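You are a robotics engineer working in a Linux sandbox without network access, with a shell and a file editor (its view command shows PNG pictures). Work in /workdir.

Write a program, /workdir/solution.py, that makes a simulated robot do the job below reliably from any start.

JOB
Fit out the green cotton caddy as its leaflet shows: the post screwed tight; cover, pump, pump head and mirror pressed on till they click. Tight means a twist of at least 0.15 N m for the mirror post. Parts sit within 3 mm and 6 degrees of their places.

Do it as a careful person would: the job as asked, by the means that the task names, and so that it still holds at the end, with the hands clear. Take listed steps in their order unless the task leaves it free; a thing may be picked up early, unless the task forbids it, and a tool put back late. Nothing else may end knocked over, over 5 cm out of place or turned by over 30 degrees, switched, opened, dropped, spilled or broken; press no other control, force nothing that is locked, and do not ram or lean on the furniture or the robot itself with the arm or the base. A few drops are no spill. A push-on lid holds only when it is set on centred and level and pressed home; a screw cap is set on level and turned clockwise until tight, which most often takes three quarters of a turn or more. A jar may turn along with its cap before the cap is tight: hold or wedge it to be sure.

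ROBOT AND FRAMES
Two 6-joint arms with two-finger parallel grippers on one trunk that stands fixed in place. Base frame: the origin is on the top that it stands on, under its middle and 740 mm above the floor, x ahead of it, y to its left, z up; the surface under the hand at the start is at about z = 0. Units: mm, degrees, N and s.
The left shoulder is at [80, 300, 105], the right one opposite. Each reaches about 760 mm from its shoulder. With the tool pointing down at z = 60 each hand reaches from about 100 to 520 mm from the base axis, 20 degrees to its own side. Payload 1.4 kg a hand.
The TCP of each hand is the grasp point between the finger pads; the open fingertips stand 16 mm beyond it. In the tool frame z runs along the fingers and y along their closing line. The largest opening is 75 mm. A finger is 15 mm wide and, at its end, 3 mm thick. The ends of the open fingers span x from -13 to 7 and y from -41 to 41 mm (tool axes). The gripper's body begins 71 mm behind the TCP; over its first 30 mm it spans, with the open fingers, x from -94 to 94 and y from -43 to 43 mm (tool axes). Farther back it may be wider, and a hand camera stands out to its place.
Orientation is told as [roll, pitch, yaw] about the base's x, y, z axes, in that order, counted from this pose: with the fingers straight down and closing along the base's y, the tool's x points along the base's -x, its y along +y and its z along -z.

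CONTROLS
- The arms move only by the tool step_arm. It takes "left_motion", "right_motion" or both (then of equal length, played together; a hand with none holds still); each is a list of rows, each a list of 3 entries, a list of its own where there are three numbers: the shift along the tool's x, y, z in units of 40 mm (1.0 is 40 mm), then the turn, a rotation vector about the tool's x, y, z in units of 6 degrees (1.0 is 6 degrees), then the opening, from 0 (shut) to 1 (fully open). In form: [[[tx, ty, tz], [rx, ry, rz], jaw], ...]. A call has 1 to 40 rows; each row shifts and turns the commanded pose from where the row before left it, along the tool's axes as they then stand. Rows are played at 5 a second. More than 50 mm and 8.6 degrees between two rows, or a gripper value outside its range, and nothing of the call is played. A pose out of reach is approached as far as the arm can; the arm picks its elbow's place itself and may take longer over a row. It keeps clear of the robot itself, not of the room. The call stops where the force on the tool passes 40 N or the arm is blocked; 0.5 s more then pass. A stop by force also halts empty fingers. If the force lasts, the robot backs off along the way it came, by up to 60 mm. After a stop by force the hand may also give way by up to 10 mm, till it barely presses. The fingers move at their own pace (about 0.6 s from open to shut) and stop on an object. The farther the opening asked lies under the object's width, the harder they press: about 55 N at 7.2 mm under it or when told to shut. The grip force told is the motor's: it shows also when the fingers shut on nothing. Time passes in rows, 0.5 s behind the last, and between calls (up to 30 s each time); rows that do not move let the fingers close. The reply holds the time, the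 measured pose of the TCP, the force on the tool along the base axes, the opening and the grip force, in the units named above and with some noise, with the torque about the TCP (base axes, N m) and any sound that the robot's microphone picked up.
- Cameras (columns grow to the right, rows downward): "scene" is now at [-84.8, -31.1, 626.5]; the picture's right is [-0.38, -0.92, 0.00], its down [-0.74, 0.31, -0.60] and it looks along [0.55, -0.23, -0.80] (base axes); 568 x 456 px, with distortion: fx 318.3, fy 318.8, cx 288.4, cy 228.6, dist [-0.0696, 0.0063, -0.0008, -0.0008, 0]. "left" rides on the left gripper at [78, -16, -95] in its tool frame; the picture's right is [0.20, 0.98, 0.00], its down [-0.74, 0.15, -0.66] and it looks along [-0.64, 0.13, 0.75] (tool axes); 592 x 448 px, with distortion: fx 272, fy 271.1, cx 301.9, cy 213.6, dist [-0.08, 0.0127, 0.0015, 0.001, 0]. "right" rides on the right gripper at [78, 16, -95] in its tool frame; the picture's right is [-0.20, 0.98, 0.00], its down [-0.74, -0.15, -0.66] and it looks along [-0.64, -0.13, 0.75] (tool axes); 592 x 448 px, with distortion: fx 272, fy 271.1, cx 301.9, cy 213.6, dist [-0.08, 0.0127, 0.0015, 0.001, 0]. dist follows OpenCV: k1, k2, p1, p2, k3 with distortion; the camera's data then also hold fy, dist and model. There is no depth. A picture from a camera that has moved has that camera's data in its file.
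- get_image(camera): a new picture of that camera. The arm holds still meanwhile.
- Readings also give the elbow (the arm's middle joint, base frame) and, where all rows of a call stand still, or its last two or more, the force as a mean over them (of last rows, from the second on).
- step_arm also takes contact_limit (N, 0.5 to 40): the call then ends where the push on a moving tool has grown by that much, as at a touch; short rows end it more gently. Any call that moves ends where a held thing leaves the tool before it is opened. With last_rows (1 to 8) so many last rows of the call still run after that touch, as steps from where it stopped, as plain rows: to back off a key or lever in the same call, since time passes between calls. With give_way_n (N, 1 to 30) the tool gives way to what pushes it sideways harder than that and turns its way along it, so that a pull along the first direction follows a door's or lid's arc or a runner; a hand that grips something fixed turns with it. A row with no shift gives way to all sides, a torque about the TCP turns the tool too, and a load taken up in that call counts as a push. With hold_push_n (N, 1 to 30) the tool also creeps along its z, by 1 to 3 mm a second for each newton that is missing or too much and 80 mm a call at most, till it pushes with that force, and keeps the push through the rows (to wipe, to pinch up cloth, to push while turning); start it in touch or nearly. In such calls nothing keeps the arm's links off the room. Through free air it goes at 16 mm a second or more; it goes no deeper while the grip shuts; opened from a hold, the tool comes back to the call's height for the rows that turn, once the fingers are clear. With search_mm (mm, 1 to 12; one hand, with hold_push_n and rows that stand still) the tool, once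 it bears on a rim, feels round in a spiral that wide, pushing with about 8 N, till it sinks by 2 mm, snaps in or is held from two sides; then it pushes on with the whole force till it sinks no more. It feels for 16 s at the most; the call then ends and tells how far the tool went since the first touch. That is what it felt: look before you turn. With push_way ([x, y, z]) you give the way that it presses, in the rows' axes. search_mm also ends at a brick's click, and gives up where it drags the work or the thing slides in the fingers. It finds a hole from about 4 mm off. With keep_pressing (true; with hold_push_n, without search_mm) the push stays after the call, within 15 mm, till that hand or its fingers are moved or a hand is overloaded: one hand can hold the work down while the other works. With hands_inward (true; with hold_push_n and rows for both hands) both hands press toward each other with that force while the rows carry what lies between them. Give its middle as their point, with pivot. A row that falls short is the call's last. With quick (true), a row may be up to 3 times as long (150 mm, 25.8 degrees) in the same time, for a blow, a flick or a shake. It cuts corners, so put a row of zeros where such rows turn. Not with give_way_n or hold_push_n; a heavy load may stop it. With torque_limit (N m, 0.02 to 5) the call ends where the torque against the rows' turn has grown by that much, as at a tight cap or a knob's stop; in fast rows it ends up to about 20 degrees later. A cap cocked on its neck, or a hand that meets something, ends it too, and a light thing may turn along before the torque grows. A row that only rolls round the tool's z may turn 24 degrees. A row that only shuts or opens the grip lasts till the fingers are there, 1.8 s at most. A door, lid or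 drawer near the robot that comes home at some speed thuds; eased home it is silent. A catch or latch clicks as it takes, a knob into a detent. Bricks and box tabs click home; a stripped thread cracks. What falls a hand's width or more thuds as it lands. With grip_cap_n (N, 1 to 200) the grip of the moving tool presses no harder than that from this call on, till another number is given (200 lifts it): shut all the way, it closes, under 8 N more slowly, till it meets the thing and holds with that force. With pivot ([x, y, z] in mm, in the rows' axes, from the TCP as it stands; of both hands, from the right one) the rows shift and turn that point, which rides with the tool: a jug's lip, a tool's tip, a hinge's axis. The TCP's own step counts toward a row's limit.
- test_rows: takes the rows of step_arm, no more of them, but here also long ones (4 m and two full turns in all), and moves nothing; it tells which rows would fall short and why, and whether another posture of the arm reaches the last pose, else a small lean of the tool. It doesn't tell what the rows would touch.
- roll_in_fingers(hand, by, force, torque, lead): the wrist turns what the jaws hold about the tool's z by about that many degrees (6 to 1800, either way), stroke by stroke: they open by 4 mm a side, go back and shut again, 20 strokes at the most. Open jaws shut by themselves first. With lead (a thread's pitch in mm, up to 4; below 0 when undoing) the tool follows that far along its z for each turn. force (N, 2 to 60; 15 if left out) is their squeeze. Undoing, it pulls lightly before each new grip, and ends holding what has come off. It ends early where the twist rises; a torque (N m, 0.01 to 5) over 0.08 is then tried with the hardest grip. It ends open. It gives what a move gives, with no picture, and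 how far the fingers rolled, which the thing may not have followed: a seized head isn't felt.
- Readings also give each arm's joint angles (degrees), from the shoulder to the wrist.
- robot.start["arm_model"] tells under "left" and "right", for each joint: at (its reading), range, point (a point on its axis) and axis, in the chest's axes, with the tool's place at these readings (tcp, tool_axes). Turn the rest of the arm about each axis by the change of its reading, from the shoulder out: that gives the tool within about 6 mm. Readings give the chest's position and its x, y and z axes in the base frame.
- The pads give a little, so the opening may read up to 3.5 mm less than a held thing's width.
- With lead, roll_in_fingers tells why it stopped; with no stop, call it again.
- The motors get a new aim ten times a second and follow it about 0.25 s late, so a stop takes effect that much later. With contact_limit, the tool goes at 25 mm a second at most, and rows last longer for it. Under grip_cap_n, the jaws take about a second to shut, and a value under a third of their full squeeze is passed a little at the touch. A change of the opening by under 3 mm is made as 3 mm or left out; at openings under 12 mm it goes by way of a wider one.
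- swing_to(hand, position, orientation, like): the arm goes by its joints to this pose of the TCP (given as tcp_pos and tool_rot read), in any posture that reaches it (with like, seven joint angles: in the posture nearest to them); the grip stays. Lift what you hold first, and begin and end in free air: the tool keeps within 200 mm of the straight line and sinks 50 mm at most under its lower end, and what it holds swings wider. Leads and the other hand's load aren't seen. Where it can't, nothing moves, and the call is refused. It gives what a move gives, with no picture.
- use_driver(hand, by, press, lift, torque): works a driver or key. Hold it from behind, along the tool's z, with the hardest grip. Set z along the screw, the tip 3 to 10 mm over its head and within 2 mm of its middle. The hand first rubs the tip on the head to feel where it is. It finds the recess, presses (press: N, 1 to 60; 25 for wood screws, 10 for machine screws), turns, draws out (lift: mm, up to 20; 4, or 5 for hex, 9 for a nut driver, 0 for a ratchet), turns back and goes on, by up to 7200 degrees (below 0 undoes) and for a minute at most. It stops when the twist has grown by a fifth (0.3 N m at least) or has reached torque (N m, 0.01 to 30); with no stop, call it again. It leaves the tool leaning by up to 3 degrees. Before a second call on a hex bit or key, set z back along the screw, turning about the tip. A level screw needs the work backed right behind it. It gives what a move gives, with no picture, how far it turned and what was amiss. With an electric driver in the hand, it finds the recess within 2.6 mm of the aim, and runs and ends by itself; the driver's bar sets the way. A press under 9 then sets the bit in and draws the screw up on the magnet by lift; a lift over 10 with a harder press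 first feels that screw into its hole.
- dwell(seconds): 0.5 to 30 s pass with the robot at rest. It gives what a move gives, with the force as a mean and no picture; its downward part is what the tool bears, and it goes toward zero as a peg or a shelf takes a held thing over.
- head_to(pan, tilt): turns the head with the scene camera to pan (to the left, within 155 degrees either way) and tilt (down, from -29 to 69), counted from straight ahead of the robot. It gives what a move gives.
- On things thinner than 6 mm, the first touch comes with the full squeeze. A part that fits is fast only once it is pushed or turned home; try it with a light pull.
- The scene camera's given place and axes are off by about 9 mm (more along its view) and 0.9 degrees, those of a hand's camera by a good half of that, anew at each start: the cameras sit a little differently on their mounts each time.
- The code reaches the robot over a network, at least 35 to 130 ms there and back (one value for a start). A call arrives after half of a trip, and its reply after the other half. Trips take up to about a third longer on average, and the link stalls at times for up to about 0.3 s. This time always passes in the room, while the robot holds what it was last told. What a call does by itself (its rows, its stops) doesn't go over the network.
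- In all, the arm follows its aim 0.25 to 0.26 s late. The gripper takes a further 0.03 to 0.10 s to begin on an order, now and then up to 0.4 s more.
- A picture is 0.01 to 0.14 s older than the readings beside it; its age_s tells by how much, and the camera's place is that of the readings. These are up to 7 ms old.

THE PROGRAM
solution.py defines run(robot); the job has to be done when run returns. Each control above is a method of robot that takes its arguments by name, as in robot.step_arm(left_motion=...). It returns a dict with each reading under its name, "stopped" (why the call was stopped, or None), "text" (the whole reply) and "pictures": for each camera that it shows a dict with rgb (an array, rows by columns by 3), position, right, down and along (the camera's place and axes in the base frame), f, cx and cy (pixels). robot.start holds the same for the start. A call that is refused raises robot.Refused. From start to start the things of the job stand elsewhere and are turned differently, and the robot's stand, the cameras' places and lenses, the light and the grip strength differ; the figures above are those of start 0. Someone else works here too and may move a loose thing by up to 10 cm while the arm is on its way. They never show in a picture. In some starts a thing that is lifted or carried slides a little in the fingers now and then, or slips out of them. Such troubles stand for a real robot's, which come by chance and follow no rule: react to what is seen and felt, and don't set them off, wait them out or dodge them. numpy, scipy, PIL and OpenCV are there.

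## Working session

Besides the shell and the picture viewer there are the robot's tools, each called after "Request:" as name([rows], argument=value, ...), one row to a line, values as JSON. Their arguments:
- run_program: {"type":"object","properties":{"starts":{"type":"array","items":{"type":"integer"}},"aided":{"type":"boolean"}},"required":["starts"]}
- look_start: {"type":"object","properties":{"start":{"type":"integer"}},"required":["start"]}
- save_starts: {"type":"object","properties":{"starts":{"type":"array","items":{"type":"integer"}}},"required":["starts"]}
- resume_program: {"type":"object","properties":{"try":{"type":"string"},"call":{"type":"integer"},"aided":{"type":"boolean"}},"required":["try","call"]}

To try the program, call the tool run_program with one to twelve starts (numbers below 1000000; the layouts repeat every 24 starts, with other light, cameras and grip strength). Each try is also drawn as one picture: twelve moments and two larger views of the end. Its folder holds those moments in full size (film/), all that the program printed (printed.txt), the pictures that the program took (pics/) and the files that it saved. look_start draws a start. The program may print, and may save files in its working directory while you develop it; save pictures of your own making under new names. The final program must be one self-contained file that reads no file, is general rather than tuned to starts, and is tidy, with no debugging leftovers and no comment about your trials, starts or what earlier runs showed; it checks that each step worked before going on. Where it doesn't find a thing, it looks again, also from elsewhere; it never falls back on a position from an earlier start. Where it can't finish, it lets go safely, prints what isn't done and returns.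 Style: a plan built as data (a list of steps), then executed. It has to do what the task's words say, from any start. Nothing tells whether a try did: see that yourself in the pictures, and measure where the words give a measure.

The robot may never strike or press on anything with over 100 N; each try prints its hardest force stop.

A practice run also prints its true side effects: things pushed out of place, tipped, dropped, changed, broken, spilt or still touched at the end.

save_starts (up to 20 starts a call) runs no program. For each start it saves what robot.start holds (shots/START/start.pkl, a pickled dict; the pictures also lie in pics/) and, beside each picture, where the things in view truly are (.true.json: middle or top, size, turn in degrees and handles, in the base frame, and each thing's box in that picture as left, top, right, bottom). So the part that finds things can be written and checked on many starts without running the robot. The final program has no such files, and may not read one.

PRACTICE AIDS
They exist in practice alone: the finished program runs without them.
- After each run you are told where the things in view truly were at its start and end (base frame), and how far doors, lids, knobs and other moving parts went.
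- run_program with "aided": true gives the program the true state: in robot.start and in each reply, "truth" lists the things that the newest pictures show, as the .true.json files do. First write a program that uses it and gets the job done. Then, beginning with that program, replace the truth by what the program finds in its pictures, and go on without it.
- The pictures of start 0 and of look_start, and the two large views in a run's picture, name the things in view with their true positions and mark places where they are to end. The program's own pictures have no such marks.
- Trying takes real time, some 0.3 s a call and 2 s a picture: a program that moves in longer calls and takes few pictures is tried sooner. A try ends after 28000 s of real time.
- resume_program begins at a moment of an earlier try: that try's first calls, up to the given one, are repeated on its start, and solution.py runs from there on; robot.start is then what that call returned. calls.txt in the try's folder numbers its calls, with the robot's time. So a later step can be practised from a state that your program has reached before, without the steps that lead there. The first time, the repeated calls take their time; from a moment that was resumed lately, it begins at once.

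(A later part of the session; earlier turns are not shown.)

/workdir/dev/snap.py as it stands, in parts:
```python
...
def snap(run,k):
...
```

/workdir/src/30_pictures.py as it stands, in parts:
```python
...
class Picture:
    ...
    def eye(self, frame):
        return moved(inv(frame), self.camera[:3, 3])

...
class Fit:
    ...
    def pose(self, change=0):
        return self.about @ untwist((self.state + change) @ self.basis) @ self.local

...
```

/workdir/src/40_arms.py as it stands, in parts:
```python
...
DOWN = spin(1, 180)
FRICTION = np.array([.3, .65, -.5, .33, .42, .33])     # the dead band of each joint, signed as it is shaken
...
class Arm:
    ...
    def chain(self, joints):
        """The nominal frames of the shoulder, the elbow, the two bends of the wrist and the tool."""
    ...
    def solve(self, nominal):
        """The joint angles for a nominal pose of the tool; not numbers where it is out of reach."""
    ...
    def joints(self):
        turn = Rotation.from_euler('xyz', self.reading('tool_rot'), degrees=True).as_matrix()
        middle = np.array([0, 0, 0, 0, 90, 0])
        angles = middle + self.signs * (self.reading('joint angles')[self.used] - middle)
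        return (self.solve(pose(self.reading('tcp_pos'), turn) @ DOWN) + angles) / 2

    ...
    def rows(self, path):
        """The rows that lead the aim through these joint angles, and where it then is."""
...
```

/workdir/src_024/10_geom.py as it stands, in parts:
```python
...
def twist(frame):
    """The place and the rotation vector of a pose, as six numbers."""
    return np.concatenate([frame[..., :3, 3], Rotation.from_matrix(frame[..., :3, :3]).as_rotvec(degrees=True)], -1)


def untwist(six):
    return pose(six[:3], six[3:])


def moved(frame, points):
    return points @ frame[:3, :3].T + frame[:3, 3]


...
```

```bash
cd /workdir; grep -A400 -m1 "STEP spatula" runs/025_start48/out.txt | grep -v "caddy \[" | cut -c1-170 | head -64
```

```text
[588 1029] STEP spatula right tilt 10 cost 3.1
[596 1042]   part brush [ 3.8 -0.8 -0.  -1.2 -2.9  0. ] [0.6, 0.92, 0.23, 94.0, 0.75]
[596 1042]   part mirror [-2.  -3.4  0.   0.   0.  -0.1] [0.53, 0.23, 0.36, 129.0, 0.62]
[596 1042]   part spatula [ 1.8 -2.1  0.  -0.3  1.2 -0.7] [0.84, 0.97, 0.01, 58.0, 0.59]
[596 1042]  replan spatula right tilt 10 cost 3.1
[598 1045]   part spatula [ 0.1  0.2 -0.   0.2  0.1 -0. ] [0.81, 0.97, 0.01, 63.0, 0.61]
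[600 1047]   part spatula [-0.1 -0.1 -0.  -0.3 -0.1  0.3] [0.55, 0.88, 0.0, 47.0, 0.38]
[600 1047]   grasp off [ 3.7 -1.6 -0.1 -0.2  0.3 -0.2]
[602 1050]   part spatula [ 0.2 -0.9  0.1  0.4  0.1 -0.1] [0.54, 0.9, 0.0, 49.0, 0.39]
[602 1050]   grasp off [ 3.4 -1.2 -1.2 -0.3  0.5 -0.2]
[605 1054]   width 3.2 28.3
[607 1055]   held [ 0.6  0.2  0.1  0.2 -0.9 -0.4] [0.77, 0.81] wide [ 1.9 -0.   0.1 -0.5 -4.4  0.2] 0.76 3.2
[611 1064]   held [ 0.5  0.2  0.1  0.1 -2.5 -0.2] [0.64, 0.63] wide [ 0.7  0.2 -0.   0.1 -2.5 -0.1] 0.64 3.2
[613 1065]   held [ 0.6  0.3  0.1 -0.  -2.2 -0.2] [0.63, 0.69] wide [ 1.   0.2 -0.  -0.  -2.  -0. ] 0.63 3.2
[613 1065]   at 15 0 [-3.5 -2.5 22.4]
[616 1069]   held [ 0.7  0.2  0.2  0.1 -2.  -0. ] [0.57, 0.66] wide [ 1.8  0.   0.1 -0.4 -4.5  0.4] 0.6 3.2
[616 1069]   at 15 1 [-3.   0.1 15.5] free [-3.8 -2.3 20.2] bias [2.  1.6 0. ] [2.5 0.9 9.3]
[619 1073]   held [ 0.2 -0.   0.1 -0.3 -1.5  0.2] [0.59, 0.7] wide [ 0.3 -0.1  0.  -0.2 -1.3  0.2] 0.59 3.2
[619 1073]   at 15 2 [-1.8  1.1 15.3] free [-2.2 -1.2 21.6] bias [2. 2. 0.] [ 2.8 -0.5  7.6]
[622 1077]   held [0.1 0.  0.1 0.2 1.6 0.1] [0.62, 0.67] wide [0.3 0.  0.  0.2 1.8 0.1] 0.63 3.2
[622 1077]   at 15 3 [-4.3 -2.3 15. ] free [-1.6  1.3 20.6] bias [2.  1.1 0. ] [1.3 1.1 8.6]
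[625 1080]   held [-0.  -0.  -0.   0.1  0.   0.1] [0.59, 0.69] wide [ 0.4 -0.1  0.  -0.3 -2.4  0.3] 0.62 3.2
[625 1080]   at 15 4 [-3.5 -2.1 15.2] free [-1.4 -0.8 21.6] bias [2.  1.2 0. ] [1.4 0.  9.9]
[628 1084]   held [ 0.2 -0.1  0.1 -0.2 -1.6  0.3] [0.58, 0.65] wide [ 0.7 -0.2  0.1 -0.6 -3.7  0.5] 0.6 3.2
[628 1084]   at 15 5 [-2.   2.9 14.9] free [-1.4  1.4 19.8] bias [2.  0.6 0. ] [1.  0.7 8.8]
[631 1088]   held [ 0.1 -0.   0.1 -0.  -0.3  0.2] [0.58, 0.69] wide [-0.2  0.  -0.  -0.3 -1.8  0.2] 0.61 3.2
[631 1088]   at 15 6 [-2.6 -1.3 15.2] free [-3.1  1.4 20.3] bias [ 2.  -0.3  0. ] [0.1 1.6 9.4]
[634 1092]   held [ 0.1 -0.   0.1 -0.  -0.   0.2] [0.62, 0.73] wide [-0.3  0.  -0.   0.3  2.  -0.1] 0.61 3.2
[634 1092]   at 15 7 [-3.4 -2.7 15.2] free [-2.6 -2.1 20.2] bias [2.  0.2 0. ] [ 2.5 -0.6  9. ]
[637 1096]   held [-0.1 -0.1 -0.   0.1  0.1 -0.1] [0.64, 0.71] wide [-0.5 -0.  -0.   0.1 -0.2 -0.1] 0.64 3.2
[637 1096]   at 15 8 [-2.6  0.6 14.8] free [-1.5  0.1 20.3] bias [2.  1.1 0. ] [2.3 0.8 8.3]
[640 1100]   held [ 0.4  0.   0.1 -0.3 -0.6  0.2] [0.64, 0.73] wide [ 0.6 -0.   0.  -0.2 -0.5  0.2] 0.65 3.2
[640 1100]   at 15 9 [-2.9 -1.1 15.3] free [-2.4 -2.2 19.4] bias [2. 2. 0.] [ 2.9 -0.3  9.4]
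[643 1104]   held [ 0.2  0.   0.1 -0.1  0.1  0.2] [0.63, 0.72] wide [-0.4  0.1 -0.  -0.2 -0.5  0.1] 0.63 3.2
[643 1104]   at 15 10 [-4.4  0.4 15. ] free [-4.7  0.  19.7] bias [2.  1.5 0. ] [2.  2.3 9.2]
[646 1107]   held [ 0.2 -0.1  0.1  0.1  0.1  0.1] [0.65, 0.7] wide [ 0.3 -0.1  0.   0.2  0.3  0.1] 0.65 3.2
[646 1107]   at 15 11 [-3.7  0.  15.2] free [-2.3  0.5 19.8] bias [2.  1.7 0. ] [ 1.5 -0.3 10. ]
[649 1111]   held [ 0.  -0.   0.   0.2  0.9 -0.1] [0.65, 0.72] wide [ 0.4 -0.1  0.   0.3  1.4 -0.1] 0.68 3.2
[649 1111]   at 15 12 [-3.7 -2.6 15. ] free [-4.8 -2.8 17.5] bias [2. 2. 0.] [1.  0.5 8. ]
[652 1115]   held [-0.1 -0.  -0.  -0.1 -0.8  0.1] [0.59, 0.66] wide [ 0.2  0.   0.  -0.5 -2.3  0.3] 0.64 3.2
[652 1115]   at 15 13 [-1.8  2.6 14.8] free [-3.4  2.5 18.1] bias [2.  1.7 0. ] [ 2.4  0.2 10.5]
[655 1119]   held [ 0.1  0.   0.  -0.2 -0.5  0. ] [0.67, 0.72] wide [ 0.1  0.  -0.  -0.2 -0.5  0. ] 0.68 3.2
[655 1119]   at 15 14 [-3.1 -0.8 15. ] free [-3.   1.6 19.1] bias [2.  0.6 0. ] [-0.4  1.4  9.4]
[658 1123]   held [-0.2 -0.  -0.1  0.  -0.3 -0.1] [0.64, 0.72] wide [-1.   0.2 -0.1  0.6  2.5 -0.5] 0.65 3.2
[658 1123]   at 15 15 [-3.  -1.3 15.1] free [-4.5 -1.7 18.8] bias [2.  0.8 0. ] [2.6 0.1 9.6]
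[661 1126]   held [-0.3  0.1 -0.1  0.2  1.1 -0.1] [0.65, 0.7] wide [-0.2  0.1 -0.   0.1  0.3  0. ] 0.62 3.2
[661 1126]   at 15 16 [-3.3 -1.5 14.7] free [-1.9  1.4 18.7] bias [2.  0.8 0. ] [0.8 0.1 9. ]
[661 1126] TROUBLE the spatula does not go in
[675 1154] SURVEY missing [] cadd 0 leaf -1 rack -1 brus 2 mirr 2 dish 2 post 1 pot 1 bott 1 tube 1 pads 1 pads 1 bund 1 pump 1 cove 1 head 1 lid 1 spat 23 cup -1
[675 1154] STEP spatula right tilt 15 cost 3.5
[679 1162]   part brush [ 0.3  0.  -0.   0.1 -0.2 -0. ] [0.61, 0.93, 0.1, 100.0, 0.76]
[679 1162]   part mirror [-0.2 -0.   0.   0.   0.  -0.2] [0.51, 0.25, 0.33, 150.0, 0.72]
[679 1162]   part spatula [ 4.2 -2.   0.  -3.6  2.6 -6.4] [0.81, 0.96, 0.02, 62.0, 0.63]
[679 1162]  replan spatula right tilt 15 cost 3.6
[684 1167]   part brush [ 0.2 -0.6  0.  -0.4  0.1  0. ] [0.56, 0.94, 0.16, 100.0, 0.76]
[684 1167]   part mirror [ 0.1 -0.6  0.1  0.   0.   0. ] [0.54, 0.28, 0.32, 159.0, 0.74]
[684 1167]   part spatula [-2.5 -1.1  0.  -3.7 -1.1  2.2] [0.75, 1.0, 0.0, 74.0, 0.76]
[684 1167]  replan spatula right tilt 15 cost 3.5
[686 1169]   part spatula [-0.4  0.2 -0.  -1.1 -0.8  1.2] [0.66, 1.0, 0.0, 78.0, 0.74]
[688 1171]   part spatula [-0.5 -0.2 -0.  -1.2 -1.7  0.5] [0.54, 0.62, 0.0, 93.0, 0.74]
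[688 1171]   grasp off [-2.1 -1.2 -1.3 -1.   1.7  0.8]
[690 1174]   width 0.0 42.9
[690 1174] TROUBLE the fingers did not close on the spatula
[694 1179] SURVEY missing [] cadd 0 leaf -1 rack -1 brus 3 mirr 2 dish 2 post 1 pot 1 bott 1 tube 1 pads 1 pads 1 bund 1 pump 1 cove 1 head 1 lid 1 spat 23 cup -1
```

```bash
cd /workdir/dev; cat > a1.py <<'E'
from snap import *
def analyse(run,side):
    L,room,arms,S=snap(run,0);A=arms[side];D=np.eye(4);rows=[];byn={}
    for c in L['calls']:
        if c['name']!='step_arm' or side+'_motion' not in c['k']:continue
        if c['rd'].get('stopped') or 'out of reach' in c['rd']['text']:break
        for r in c['k'][side+'_motion']:D=D@pose(np.array(r[0])*40,np.array(r[1])*6)
        A.reply=c['rd'];q=A.joints();m=c['k'][side+'_motion'];shaken=len(m)>=9 and np.dot(m[-2][1],m[-3][1])<0 and np.dot(m[-4][1],m[-3][1])<0
        rows.append((c['n'],D.copy(),q,shaken,len(m)));byn[c['n']]=D.copy()
    R=[r for r in rows if r[3]];Ds=np.array([r[1] for r in R]);Q=np.array([r[2] for r in R])
    C0=A.chain(Q[0])[-1]@inv(Ds[0])
    f=lambda x:((A.solve(untwist(x)@C0@Ds)-Q)/abs(FRICTION)).ravel()
    x=least_squares(f,np.zeros(6),loss='soft_l1',f_scale=.3).x;C=untwist(x)@C0
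    print(run,side,len(R),'C0',C[:3,3],twist(C@DOWN)[3:],'res',(A.solve(C@Ds)-Q).std(0))
    out=[]
    for k in (0,2,12):
        if k in L['snaps']:
            _,room,arms,S=snap(run,k);ns=[n for n in byn if n<=S['n']]
            if S['n']>rows[-1][0]+150:continue
            E=C@byn[max(ns)]@inv(arms[side].aim);out.append('%d: at caddy %s rot %s'%(k,moved(E,room.poses['caddy'][:3,3])-room.poses['caddy'][:3,3],twist(E)[3:]))
    print('    ',' | '.join(out))
    return [(r[0],(A.chain(r[2])[-1]-C@r[1])[:3,3],A.chain(r[2])[-1][:3,3]) for r in R]
np.set_printoptions(precision=1)
for run,side in (('025_start48','right'),('025_start43','left'),('025_start43','right'),('025_start41','left'),('025_start41','right'),('025_start39','right')):
    o=analyse(run,side)
    if run+side in('025_start48right','025_start43left'):
        for r in o:print(r)
E
python a1.py
```

```text
025_start48 right 31 C0 [ 159.6 -540.2  123.5] [-0.2  0.5 -0.1] res [0.2 0.3 0.4 0.3 0.2 0.2]
     0: at caddy [-1.6 -1.2  0.7] rot [ 0.  -0.1  0.1] | 2: at caddy [-0.4  1.   0.7] rot [ 0.2 -0.3  0. ] | 12: at caddy [-0.4  1.   0.8] rot [ 0.2 -0.3  0. ]
(11, array([-0.3, -0.3, -1.6]), array([ 236.8, -118.5,  142.5]))
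(12, array([-0.3,  1.5, -0.2]), array([ 237.9, -115.9,  145.8]))
(13, array([0.3, 1.2, 0.2]), array([ 238.5, -118. ,  144.7]))
(18, array([ 0.6,  0.6, -0.8]), array([ 280.7, -144.5,  170.6]))
(23, array([0.9, 0. , 0.4]), array([ 257.2, -135. ,  182.7]))
(26, array([ 1. ,  0.1, -0.6]), array([ 212.7, -133.4,  161.1]))
(31, array([ 0.7,  1.3, -1.4]), array([164.1, -29.5, 178.1]))
(34, array([ 2. ,  1.1, -0.8]), array([330.3, -24.3, 144.7]))
(35, array([ 1. ,  0.1, -1.1]), array([326.8, -24.8, 144.7]))
(38, array([ 1. ,  0.8, -1.4]), array([ 271.7, -277.2,  124.9]))
(43, array([ 1.2,  0.8, -0.5]), array([ 267.2, -257.2,  193.8]))
(46, array([2.2, 0.9, 0.7]), array([ 309. , -265.3,  143.9]))
(49, array([ 0.7,  1.1, -1.9]), array([ 283.9, -214.4,  130. ]))
(161, array([ 1.2,  1.1, -0. ]), array([ 245.5, -256.8,  109.3]))
(172, array([ 0.9, -0.6, -0.3]), array([ 245.1, -258.3,  108.8]))
(173, array([ 1.4,  0.3, -0.2]), array([ 246.3, -255.5,  108.5]))
(184, array([ 0.4,  0.8, -0.7]), array([ 245.3, -255. ,  107.1]))
(195, array([ 0.4, -0.1, -0.1]), array([ 245.3, -255.9,  106.6]))
(206, array([-0.1, -0.1, -0.9]), array([ 244.8, -256. ,  105. ]))
(217, array([-0. ,  0.1, -0.3]), array([ 244.9, -255.8,  104.5]))
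(239, array([-1.7, -0.4, -2.5]), array([ 411.1, -130.4,   33.8]))
(326, array([-2.3, -2.1,  0.8]), array([255.2,  44.8,  73.1]))
(414, array([-3.4, -1.5, -3.6]), array([471.6, -33.8,  60.9]))
(492, array([-3.7,  0.5,  0.8]), array([ 407.2, -239.7,   47.6]))
(528, array([-1.8,  0.2,  0.2]), array([ 477.2, -308.4,   25. ]))
(601, array([-2.9, -0.6,  0.3]), array([ 359.7, -417.7,   99.7]))
(665, array([-1.8, -1.8, -1.7]), array([ 355.2, -416.9,  123.3]))
(666, array([-3.3, -1.6, -2.6]), array([ 356.4, -415.3,  124. ]))
(667, array([-4.3, -2. , -2.5]), array([ 356.2, -415.9,  124.5]))
(703, array([-4.7, -0.8, -2. ]), array([ 361.8, -406.3,   96.8]))
(743, array([-3.6, -1.4,  0.2]), array([ 364.4, -409. ,   99.6]))
025_start43 left 14 C0 [396.9 296.  118.4] [-0.2  0.2  0. ] res [0.1 0.1 0.2 0.1 0.1 0.1]
     0: at caddy [-1.1  0.6 -1.1] rot [0.2 0.1 0. ] | 2: at caddy [-1.1  0.6 -1.1] rot [0.2 0.1 0. ] | 12: at caddy [-1.1  0.6 -1.1] rot [0.2 0.1 0. ]
(52, array([ 0.6,  0.6, -0.6]), array([162.9, -20.2, 158.2]))
(56, array([ 0.9,  0.4, -0.3]), array([194.6, -44.3, 126.2]))
(61, array([-0.2, -0.3, -0.1]), array([316.6, -18. , 153.3]))
(64, array([ 0.4,  0.2, -0.2]), array([220.2,  76.8, 144.2]))
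(67, array([ 0.2, -0.3,  0.3]), array([226.5, 100.4, 155.4]))
(71, array([ 0.1, -0.3, -0.1]), array([155.4,  12.6, 188.5]))
(74, array([-0.2, -0.3,  0.5]), array([206.9,  70.7, 157.7]))
(78, array([-0.2, -0.3,  0.4]), array([172.6,  50.6, 134.5]))
(83, array([-0. ,  0.6, -0.4]), array([360.7,  56.3, 145.5]))
(86, array([-0.1, -0. , -0.6]), array([316.9, -34.1, 138.8]))
(263, array([-1.5,  0.6,  1.3]), array([474.5, 207.6,  55.2]))
(352, array([-1.5,  0.1, -0.4]), array([275.1, 221.1,  34.3]))
(381, array([-1.6,  0.9, -4.2]), array([462.5,  34.2,  61.3]))
(396, array([-1. , -0.6, -0.2]), array([463. ,  32.9,  65.3]))
025_start43 right 18 C0 [ 396.8 -295.   127.3] [0.4 0.8 0.2] res [0.2 0.1 0.2 0.2 0.1 0.2]
     0: at caddy [-0.2  0.4  0.8] rot [-0.   0.   0.1] | 2: at caddy [-1.   0.1 -1.5] rot [ 0.   0.1 -0.1] | 12: at caddy [-1.   0.1 -1.5] rot [ 0.   0.1 -0.1]
025_start41 left 13 C0 [396.3 295.  126.3] [-0.2  0.6  0.1] res [0.1 0.2 0.3 0.2 0.1 0.2]
     0: at caddy [-0.8  0.4 -0. ] rot [0.1 0.1 0.1] | 2: at caddy [-0.8  0.4 -0. ] rot [0.1 0.1 0.1] | 12: at caddy [-0.8  0.4 -0. ] rot [0.1 0.1 0.1]
025_start41 right 17 C0 [ 397.8 -294.9  126. ] [0.5 0.4 0.2] res [0.2 0.1 0.2 0.1 0.1 0.2]
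     0: at caddy [-0.8  0.7 -0.3] rot [0.1 0.1 0.2] | 2: at caddy [ 1.3 -0.   0.9] rot [-0.  -0.2  0. ] | 12: at caddy [ 1.3 -0.   0.9] rot [-0.  -0.2  0. ]
025_start39 right 22 C0 [ 397.7 -296.4  125.4] [ 0.4  0.4 -0. ] res [0.2 0.2 0.3 0.1 0.1 0.2]
     0: at caddy [0.8 0.6 0.5] rot [ 0.1 -0.  -0. ] | 2: at caddy [0.8 0.6 0.5] rot [ 0.1 -0.  -0. ] | 12: at caddy [0.8 0.6 0.5] rot [ 0.1 -0.  -0. ]
```

```bash
cd /workdir; wc -l src/*.py; ls; ls dev; ls tries 2>/dev/null | tail -5
```

```text
   92 src/10_geom.py
  167 src/20_shapes.py
   44 src/25_things.py
   47 src/27_plan.py
  230 src/30_pictures.py
  263 src/40_arms.py
  114 src/50_room.py
   79 src/55_choice.py
   68 src/58_search.py
   34 src/60_setup.py
  566 src/70_job.py
 1704 total
dev
pics
runs
shots
solution.py
src
src_024
start0
v
a1.py
a4.py
armfit.py
armfit2.py
armfit3.py
armfit4.py
ba.pkl
ba.py
base.py
bill.py
build.sh
cadfit.py
cal.pkl
calls.py
carve.py
d1.py
d2.py
dims.py
e1.py
e2.py
e3.py
e4.py
explore_head.py
f1.py
f2.py
fing.py
g1.py
hooks.py
lib.py
mkscenes.py
mkviews.py
r1.py
resume.py
scenes.pkl
seated.py
selfcol.py
sheet.py
show.py
snap.py
sub.py
t1.py
t2.py
t3.py
t4.py
t5.py
t6.py
tab.py
tr.py
views.pkl
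vis0.py
x1.py
x2.py
x3.py
x4.py
x5.py
```

```bash
cd /workdir; cat src/10_geom.py src/20_shapes.py src/25_things.py src/27_plan.py
```

```text
"""Fit out the cotton caddy as its leaflet shows.

The things are found by matching shape models to the pictures. Each arm is first calibrated against the caddy.
Then PLAN is worked off: a part is fetched, measured in the fingers, set in its place and checked there.
Lengths are in mm and angles in degrees; a pose is a 4 x 4 matrix.
"""
from collections import namedtuple
from itertools import product

import cv2
import numpy as np
from numpy.linalg import inv, norm
from scipy.optimize import least_squares, linear_sum_assignment
from scipy.spatial.transform import Rotation


class Trouble(Exception):
    """Something did not go as it should."""


# ---------------------------------------------------------------- poses

def pose(place=(0, 0, 0), turn=(0, 0, 0)):
    """The pose with this place and this rotation vector (or matrix); both may be stacks."""
    place, turn = np.asarray(place, float), np.asarray(turn, float)
    if turn.shape != (3, 3):
        turn = Rotation.from_rotvec(turn, degrees=True).as_matrix()
    result = np.zeros(np.broadcast_shapes(place.shape[:-1], turn.shape[:-2]) + (4, 4))
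    result[..., :3, :3], result[..., :3, 3], result[..., 3, 3] = turn, place, 1
    return result


def spin(axis, angle):
    """A turn about the x, y or z axis (0, 1, 2); the angle may be an array."""
    angle = np.radians(angle)
    result = np.tile(np.eye(4), np.shape(angle) + (1, 1))
    a, b = (axis + 1) % 3, (axis + 2) % 3
    result[..., a, a] = result[..., b, b] = np.cos(angle)
    result[..., b, a], result[..., a, b] = np.sin(angle), -np.sin(angle)
    return result


def twist(frame):
    """The place and the rotation vector of a pose, as six numbers."""
    return np.concatenate([frame[..., :3, 3], Rotation.from_matrix(frame[..., :3, :3]).as_rotvec(degrees=True)], -1)


def untwist(six):
    return pose(six[:3], six[3:])


def moved(frame, points):
    return points @ frame[:3, :3].T + frame[:3, 3]


def raised(frame, height):
    return pose((0, 0, height)) @ frame


def flattened(frame, level=0):
    return pose((*frame[:2, 3], level), (0, 0, heading(frame)))


def apart(a, b):
    """The level distance between two poses."""
    return norm((a - b)[:2, 3])


def heading(frame):
    return np.degrees(np.arctan2(frame[1, 0], frame[0, 0]))


def lean(frame):
    """How far the z axis of a pose is from upright."""
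    return np.degrees(np.arccos(np.clip(frame[2, 2], -1, 1)))


def wrap(angle, period=360):
    return (angle + period / 2) % period - period / 2


def unit(vectors):
    return vectors / (norm(vectors, axis=-1, keepdims=True) + 1e-9)


def between(start, end, step=25, turn=6):
    """Poses on the straight way from start (left out) to end."""
    shift, angle = end[:3, 3] - start[:3, 3], twist(inv(start) @ end)[3:]
    count = int(max(1, np.ceil(norm(shift) / step), np.ceil(norm(angle) / turn)))
    return [pose(shift * k) @ start @ pose(turn=angle * k) for k in np.arange(1, count + 1) / count]


# ---------------------------------------------------------------- shapes

def compass(angles):
    return np.stack([np.cos(angles), np.sin(angles)], -1)


class Solid:
    """A convex piece between two level sections, each (z, half x, half y, corner radius, middle x, middle y).

    A bore is a hole, open at its top. rims tells whether the lower and the upper section show as edges.
    """
    AROUND = np.linspace(0, 2 * np.pi, 145) + 1e-4

    def __init__(self, low, high, paint, bore=False, rims=(True, True), frame=np.eye(4)):
        self.low, self.high = np.array(low, float), np.array(high, float)
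        self.paint, self.bore, self.rims, self.frame = paint, bore, rims, frame
        caps = [[0, 0, -1, low[0]], [0, 0, 1, -high[0]]]
        self.planes = np.vstack([self.walls(self.AROUND[:-1:6]), caps]) @ inv(frame)
        self.fine_walls = self.walls(self.AROUND)

    def placed(self, frame):
        return Solid(self.low, self.high, self.paint, self.bore, self.rims, frame @ self.frame)

    def points(self, angles, share):
        """The wall's points that face these ways, this share of the way up."""
        z, hx, hy, corner, x, y = self.low + share * (self.high - self.low)
        ways = compass(angles)
        flat = np.sign(ways) * [hx - corner, hy - corner] + corner * ways + [x, y]
        return np.c_[flat, np.full(len(flat), z)]

    def walls(self, angles):
        """The wall's tangent planes: a point lies outside where plane . (x, y, z, 1) > 0."""
        ways, low, high = compass(angles), self.points(angles, 0), self.points(angles, 1)
        normals = unit(np.c_[ways, -((high - low)[:, :2] * ways).sum(1) / (self.high[0] - self.low[0])])
        return np.c_[normals, -(normals * low).sum(1)]

    def ring(self, share, spacing):
        """Points evenly spread round a section, and the ways that they face."""
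        line = self.points(self.AROUND, share)
        length = np.r_[0, np.cumsum(norm(np.diff(line, axis=0), axis=1))]
        count = max(12, int(length[-1] / spacing))
        at = (np.arange(count) + .5) / count * length[-1]
        return np.stack([np.interp(at, length, c) for c in line.T], 1), np.interp(at, length, self.AROUND)

    def levels(self, spacing):
        count = max(1, round((self.high[0] - self.low[0]) / spacing))
        return (np.arange(count) + .5) / count

    def edges(self, eye, spacing):
        """The edges turned to the eye, as rows: point, way along, way out of the material, 1 on the outline."""
        eye = np.r_[moved(inv(self.frame), eye), 1]
        rows = [np.zeros((0, 10))]
        for share, cap_seen in ((0, eye[2] < self.low[0]), (1, eye[2] > self.high[0])):
            if not self.rims[share]:
                continue
            points, angles = self.ring(share, spacing)
            walls = self.walls(angles)
            facing = walls @ eye / norm(eye[:3] - points, axis=1)
            outline = ((facing > 0) != cap_seen) & (not self.bore)
            shown = (facing < -.25) | bool(share) if self.bore else (facing > 0) | cap_seen
            shown = shown & (outline | (abs(facing) > .12) | (facing > 0) & self.bore)
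            outward = walls[:, :3] * (-1 if self.bore else 1) + [0, 0, 2 * share - 1]
            along = np.c_[compass(angles + np.pi / 2), 0 * angles]
            rows.append(np.c_[points, along, outward, outline][shown])
        facing = self.fine_walls @ eye
        for k in np.flatnonzero(facing[1:] * facing[:-1] < 0) if not self.bore else ():
            angle = self.AROUND[k:k + 1] + np.diff(self.AROUND[:2]) * facing[k] / (facing[k] - facing[k + 1])
            low, high = self.points(angle, 0)[0], self.points(angle, 1)[0]
            for share in self.levels(spacing):
                rows.append([np.r_[low + share * (high - low), unit(high - low), self.fine_walls[k, :3], 1]])
        rows = np.vstack(rows)
        turn = self.frame[:3, :3].T
        return np.c_[moved(self.frame, rows[:, :3]), rows[:, 3:6] @ turn, rows[:, 6:9] @ turn, rows[:, 9]]

    def skin(self, spacing):
        """Points spread over the surface, as rows: point, normal."""
        rows = []
        for share in self.levels(spacing):
            points, angles = self.ring(share, spacing)
            rows.append(np.c_[points, self.walls(angles)[:, :3]])
        for share, section in enumerate((self.low, self.high)):
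            middle, count = section[[4, 5, 0]], max(1, round(min(section[1:3]) / spacing))
            for scale in (np.arange(count) + .5) / count:
                points = middle + scale * (self.ring(share, spacing / scale)[0] - middle)
                rows.append(np.c_[points, np.tile([0, 0, 2 * share - 1], (len(points), 1))])
        rows = np.vstack(rows)
        return np.c_[moved(self.frame, rows[:, :3]), rows[:, 3:] @ self.frame[:3, :3].T]


def drum(z0, z1, r0, paint, r1=None, at=(0, 0), **more):
    r1 = r1 or r0
    return Solid((z0, r0, r0, r0, *at), (z1, r1, r1, r1, *at), paint, **more)


def block(z0, z1, hx, hy, paint, corner=.5, at=(0, 0), **more):
    return Solid((z0, hx, hy, corner, *at), (z1, hx, hy, corner, *at), paint, **more)


def hidden(points, eye, planes):
    """Which points the solids with these planes (solids x planes x 4) hide from the eye."""
    if not len(planes):
        return np.zeros(len(points), bool)
    here = np.einsum('spk,nk->nsp', planes[..., :3], points, optimize=True) + planes[..., 3] + .35
    there = planes[..., :3] @ eye + planes[..., 3] + .35
    crossing = here / np.where(here == there, 1e-9, here - there)
    enter = np.where(here > 0, np.where(there > 0, 2, crossing), 0).max(2)
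    leave = np.where((here <= 0) & (there > 0), crossing, 1).min(2)
    return (enter < leave).any(1)


class Shape:
    """A thing's solids, in its own frame: the origin is the middle of its foot, z is its axis."""

    def __init__(self, *solids):
        self.solids, self.paints = solids, np.array([s.paint for s in solids])
        self.planes = np.array([s.planes for s in solids if not s.bore])
        self.opaque = self.planes[[s.paint != 'clear' for s in solids if not s.bore]]
        self.hull = np.vstack([moved(s.frame, s.ring(share, 6)[0]) for s in solids if not s.bore
                               for share in np.r_[0, s.levels(8), 1]])
        self.height, self.radius = self.hull[:, 2].max(), norm(self.hull[:, :2], axis=1).max()
        self.skins = [s.skin(max(4, self.radius / 7)) for s in solids]

    def loaded(self, parts):
        """This shape with other shapes on it, given as pairs of shape and pose."""
        return Shape(*self.solids, *[s.placed(frame) for shape, frame in parts for s in shape.solids if not s.bore])

    def in_sight(self, points, eye):
        """Which of its points the thing itself leaves in sight; those in a bore are seen through its mouth."""
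        points = points.copy()
        for solid in self.solids:
            if solid.bore and eye[2] > solid.high[0]:
                rise = (solid.high[0] + .4 - points[:, 2:]) / (eye[2] - points[:, 2:] + 1e-9)
                mouth = points + (eye - points) * rise
                inside = (np.c_[points, np.ones(len(points))] @ solid.planes.T).max(1) < .1
                inside &= (np.c_[mouth, np.ones(len(points))] @ solid.planes[:-2].T).max(1) < .1
                points[inside] = mouth[inside]
        return ~hidden(points, eye, self.opaque)

    def edges(self, eye, spacing):
        """The edges in sight (rows as Solid.edges gives them) and the number of each one's solid."""
        rows = [s.edges(eye, spacing) for s in self.solids]
        owners, rows = np.repeat(np.arange(len(rows)), [len(r) for r in rows]), np.vstack(rows)
        shown = self.in_sight(rows[:, :3], eye)
        beyond = rows[:, :3] + 1.5 * unit(rows[:, 6:9])
        rows[:, 9] *= ~hidden(beyond + unit(beyond - eye) * 300, eye, self.planes)
        return rows[shown], owners[shown]

    def faces(self, eye):
        """Points of the surface in sight, and the number of each one's solid."""
        rows = [skin[(unit(eye - skin[:, :3]) * skin[:, 3:]).sum(1) > (2 if s.bore else .3), :3]
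                for s, skin in zip(self.solids, self.skins)]
        owners, points = np.repeat(np.arange(len(rows)), [len(r) for r in rows]), np.vstack(rows)
        shown = self.in_sight(points, eye)
        return points[shown], owners[shown]


def hand_shape(opening):
    """Both fingers as the hand's camera sees them, in the tool's frame."""
    levels = [(-61, -92, 31), (-43, -60, 19.3), (-23, -35, 10.9), (-3, -20.7, 5), (9, -11, 2.9), (13, -4, 2.6)]
    solids = []
    for side in (1, -1):
        cuts = [(z, (6.6 - back) / 2, thick / 2, .3, (6.6 + back) / 2, side * (opening + thick) / 2)
                for z, back, thick in levels]
        solids += [Solid(a, b, 'black', rims=(False, b is cuts[-1])) for a, b in zip(cuts, cuts[1:])]
    return Shape(*solids)


def spatula_shape():
    cuts = [(z, half, 2, .5, 0, 0) for z, half in ((0, 6.2), (60, 6.2), (68.3, 8.9), (81.4, 8.9), (87.7, 4.9))]
    return Shape(*[Solid(a, b, 'orange', rims=(a is cuts[0], b is cuts[-1])) for a, b in zip(cuts, cuts[1:])])


SMOOTH = (False, False)
DISC = pose((0, 0, 48)) @ spin(0, 90)
SHAPES = {
    'caddy': Shape(block(0, 17.1, 135, 42.9, 'green', 13),
                   drum(4.2, 17.1, 29.8, 'green', at=(-97, 0), bore=True),
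                   drum(4.2, 17.1, 27.8, 'green', at=(-28, 0), bore=True),
                   block(4.2, 17.1, 20.9, 20.9, 'green', at=(34, 0), bore=True),
                   drum(4.2, 17.1, 6.2, 'green', at=(79, -28.2), bore=True, rims=(False, True)),
                   block(4.2, 17.1, 7, 2.4, 'green', at=(114, -28.2), bore=True, rims=(False, True)),
                   drum(17.1, 31, 2.5, 'brass', at=(99, 13))),
    'rack': Shape(block(0, 43.5, 104, 23, 'wood', 1)),
    'dish': Shape(drum(0, 12.3, 25.7, 'pink'), drum(2.5, 12.3, 23, 'pink', bore=True)),
    'post': Shape(drum(0, 12.2, 11.9, 'brass'), drum(12.2, 69.3, 4.8, 'brass'), drum(69.3, 87, 10.7, 'brass'),
                  drum(87, 96, 2.8, 'brass')),
    'bottle': Shape(block(0, 57, 19.6, 19.6, 'amber', 1.5), drum(57, 68.3, 10.4, 'amber'),
                    drum(57, 68.3, 5.6, 'amber', bore=True, rims=(False, True))),
    'pot': Shape(drum(0, 29.5, 26.8, 'wood'), drum(29.5, 39, 24.3, 'wood'), drum(3, 39, 21.4, 'wood', bore=True)),
    'tube': Shape(drum(0, 77.5, 28.8, 'clear')),
    'pads': Shape(drum(0, 29, 25, 'cotton')),
    'bundle': Shape(drum(0, 19, 18.5, 'cotton', rims=(True, False)), drum(19, 52.5, 20.2, 'blue'),
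                    drum(52.5, 71.5, 18.5, 'cotton', rims=(False, True))),
    'pump': Shape(drum(0, 40, 2, 'white'), drum(40, 54.2, 14.5, 'white'), drum(54.2, 60.2, 6.2, 'white'),
                  drum(60.2, 68.5, 3.8, 'white')),
    'cover': Shape(drum(0, 53.3, 26.8, 'clear')),
    'head': Shape(drum(0, 12.4, 9, 'black'), drum(12.4, 20.6, 16.8, 'black')),
    'lid': Shape(drum(0, 7, 25, 'wood'), drum(7, 12.5, 28.8, 'wood'), drum(12.5, 27.2, 8.7, 'wood')),
    'spatula': spatula_shape(),
    'brush': Shape(drum(0, 62, 5.6, 'purple'), drum(62, 77, 6.5, 'brass'),
                   drum(77, 95.7, 6.8, 'tan', 11.6, rims=SMOOTH), drum(95.7, 101.4, 11.6, 'tan', 10.7, rims=SMOOTH),
                   drum(101.4, 107, 10.7, 'tan', 3.9, rims=SMOOTH)),
    'mirror': Shape(drum(0, 17, 6.8, 'black', rims=(True, False)), drum(-4.7, 4.7, 31.6, 'black', frame=DISC),
                    drum(-5.2, 5.2, 28.7, 'glass', frame=DISC)),
    'leaflet': Shape(block(0, 303, 1.5, 211, 'white', frame=spin(1, 33))),
    'cup': Shape(drum(0, 50, 22, 'teal')),
    # the room that a hand and its wrist need to turn the post
    'swing': Shape(drum(125, 300, 105, 'black'), drum(190, 330, 80, 'black', at=(55, 0))),
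}


# ---------------------------------------------------------------- the plan

# A grip: the width between the fingers, the height on the part's axis at which they meet it, how far beyond the TCP
# that is, the squeeze (N), and the turns about the axis (None: any) and sideways rolls that leave it the same grip.
Grip = namedtuple('Grip', 'width height depth force turns rolls', defaults=(None, (0,)))
GRIPS = {
    'dish': Grip(52, 11, 10, 20),
    'post': Grip(22, 78, 3, 30),
    'pot': Grip(54, 27, 7, 25),
    'bottle': Grip(40, 47, 3, 30, (0, 90, 180, 270)),
    'tube': Grip(58, 66, 2, 15),
    'pads': Grip(50, 25, 8, 6),
    'bundle': Grip(41, 57, 3, 12),
    'pump': Grip(29, 50.5, 9, 50),
    'cover': Grip(54, 42, 3, 30),
    'head': Grip(34, 16.5, 6, 50),
    'lid': Grip(18, 22.5, 8, 20),
    'spatula': Grip(4, 72, 2, 25, (0, 180)),
    'brush': Grip(23, 95, 2, 20),
    'mirror': Grip(64, 48, 0, 50, (90, 270), (0, 12, -12, 24, -24)),
}

# A step: the part, the thing that takes it, its seat in that thing's frame, the heights over the seat at which it has
# to pass a rim, and how it is finished: set down, let slide down a tube, pressed till it clicks or screwed tight.
Step = namedtuple('Step', 'part host seat rims finish')
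PLAN = [
    Step('dish', 'caddy', (99, 13, 19), (13,), 'set'),
    Step('post', 'caddy', (99, 13, 22.4), (10,), 'screw'),
    Step('pot', 'caddy', (-28, 0, 5), (13,), 'set'),
    Step('bottle', 'caddy', (34, 0, 5), (13,), 'set'),
    Step('tube', 'caddy', (-97, 0, 5), (13,), 'set'),
    Step('pads 1', 'tube', (0, 0, 4), (74,), 'slide'),
    Step('pads 2', 'tube', (0, 0, 34), (44,), 'slide'),
    Step('bundle', 'pot', (0, 0, 4), (36,), 'set'),
    Step('pump', 'bottle', (0, 0, 18), (51, 11), 'press'),
    Step('cover', 'pot', (0, 0, 30), (46, 10), 'press'),
    Step('head', 'pump', (0, 0, 61), (9,), 'press'),
    Step('lid', 'tube', (0, 0, 71), (7,), 'set'),
    Step('spatula', 'caddy', (114, -28.2, 3), (15,), 'set'),
    Step('brush', 'caddy', (79, -28.2, 3), (15,), 'set'),
    Step('mirror', 'post', (0, 0, 87), (10,), 'press'),
]
PLAY = {'tube': .6, 'pot': .8, 'bottle': 1.2, 'pump': 1.3, 'post': .8}   # how far a host may stand off its seat
WELLS = {'tube': 29.8, 'pot': 27.8, 'bottle': 20.9}     # half the width of each part's well
CADDY_SIDE, RACK_TOP = 42.9, 44
RACK_SEATS = {'pump': pose((-78, 0, 4)), 'brush': pose((-28, 0, 24)), 'spatula': pose((22, 0, 24)),
              'mirror': pose((79, 0, 44), (0, 0, 90))}
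```

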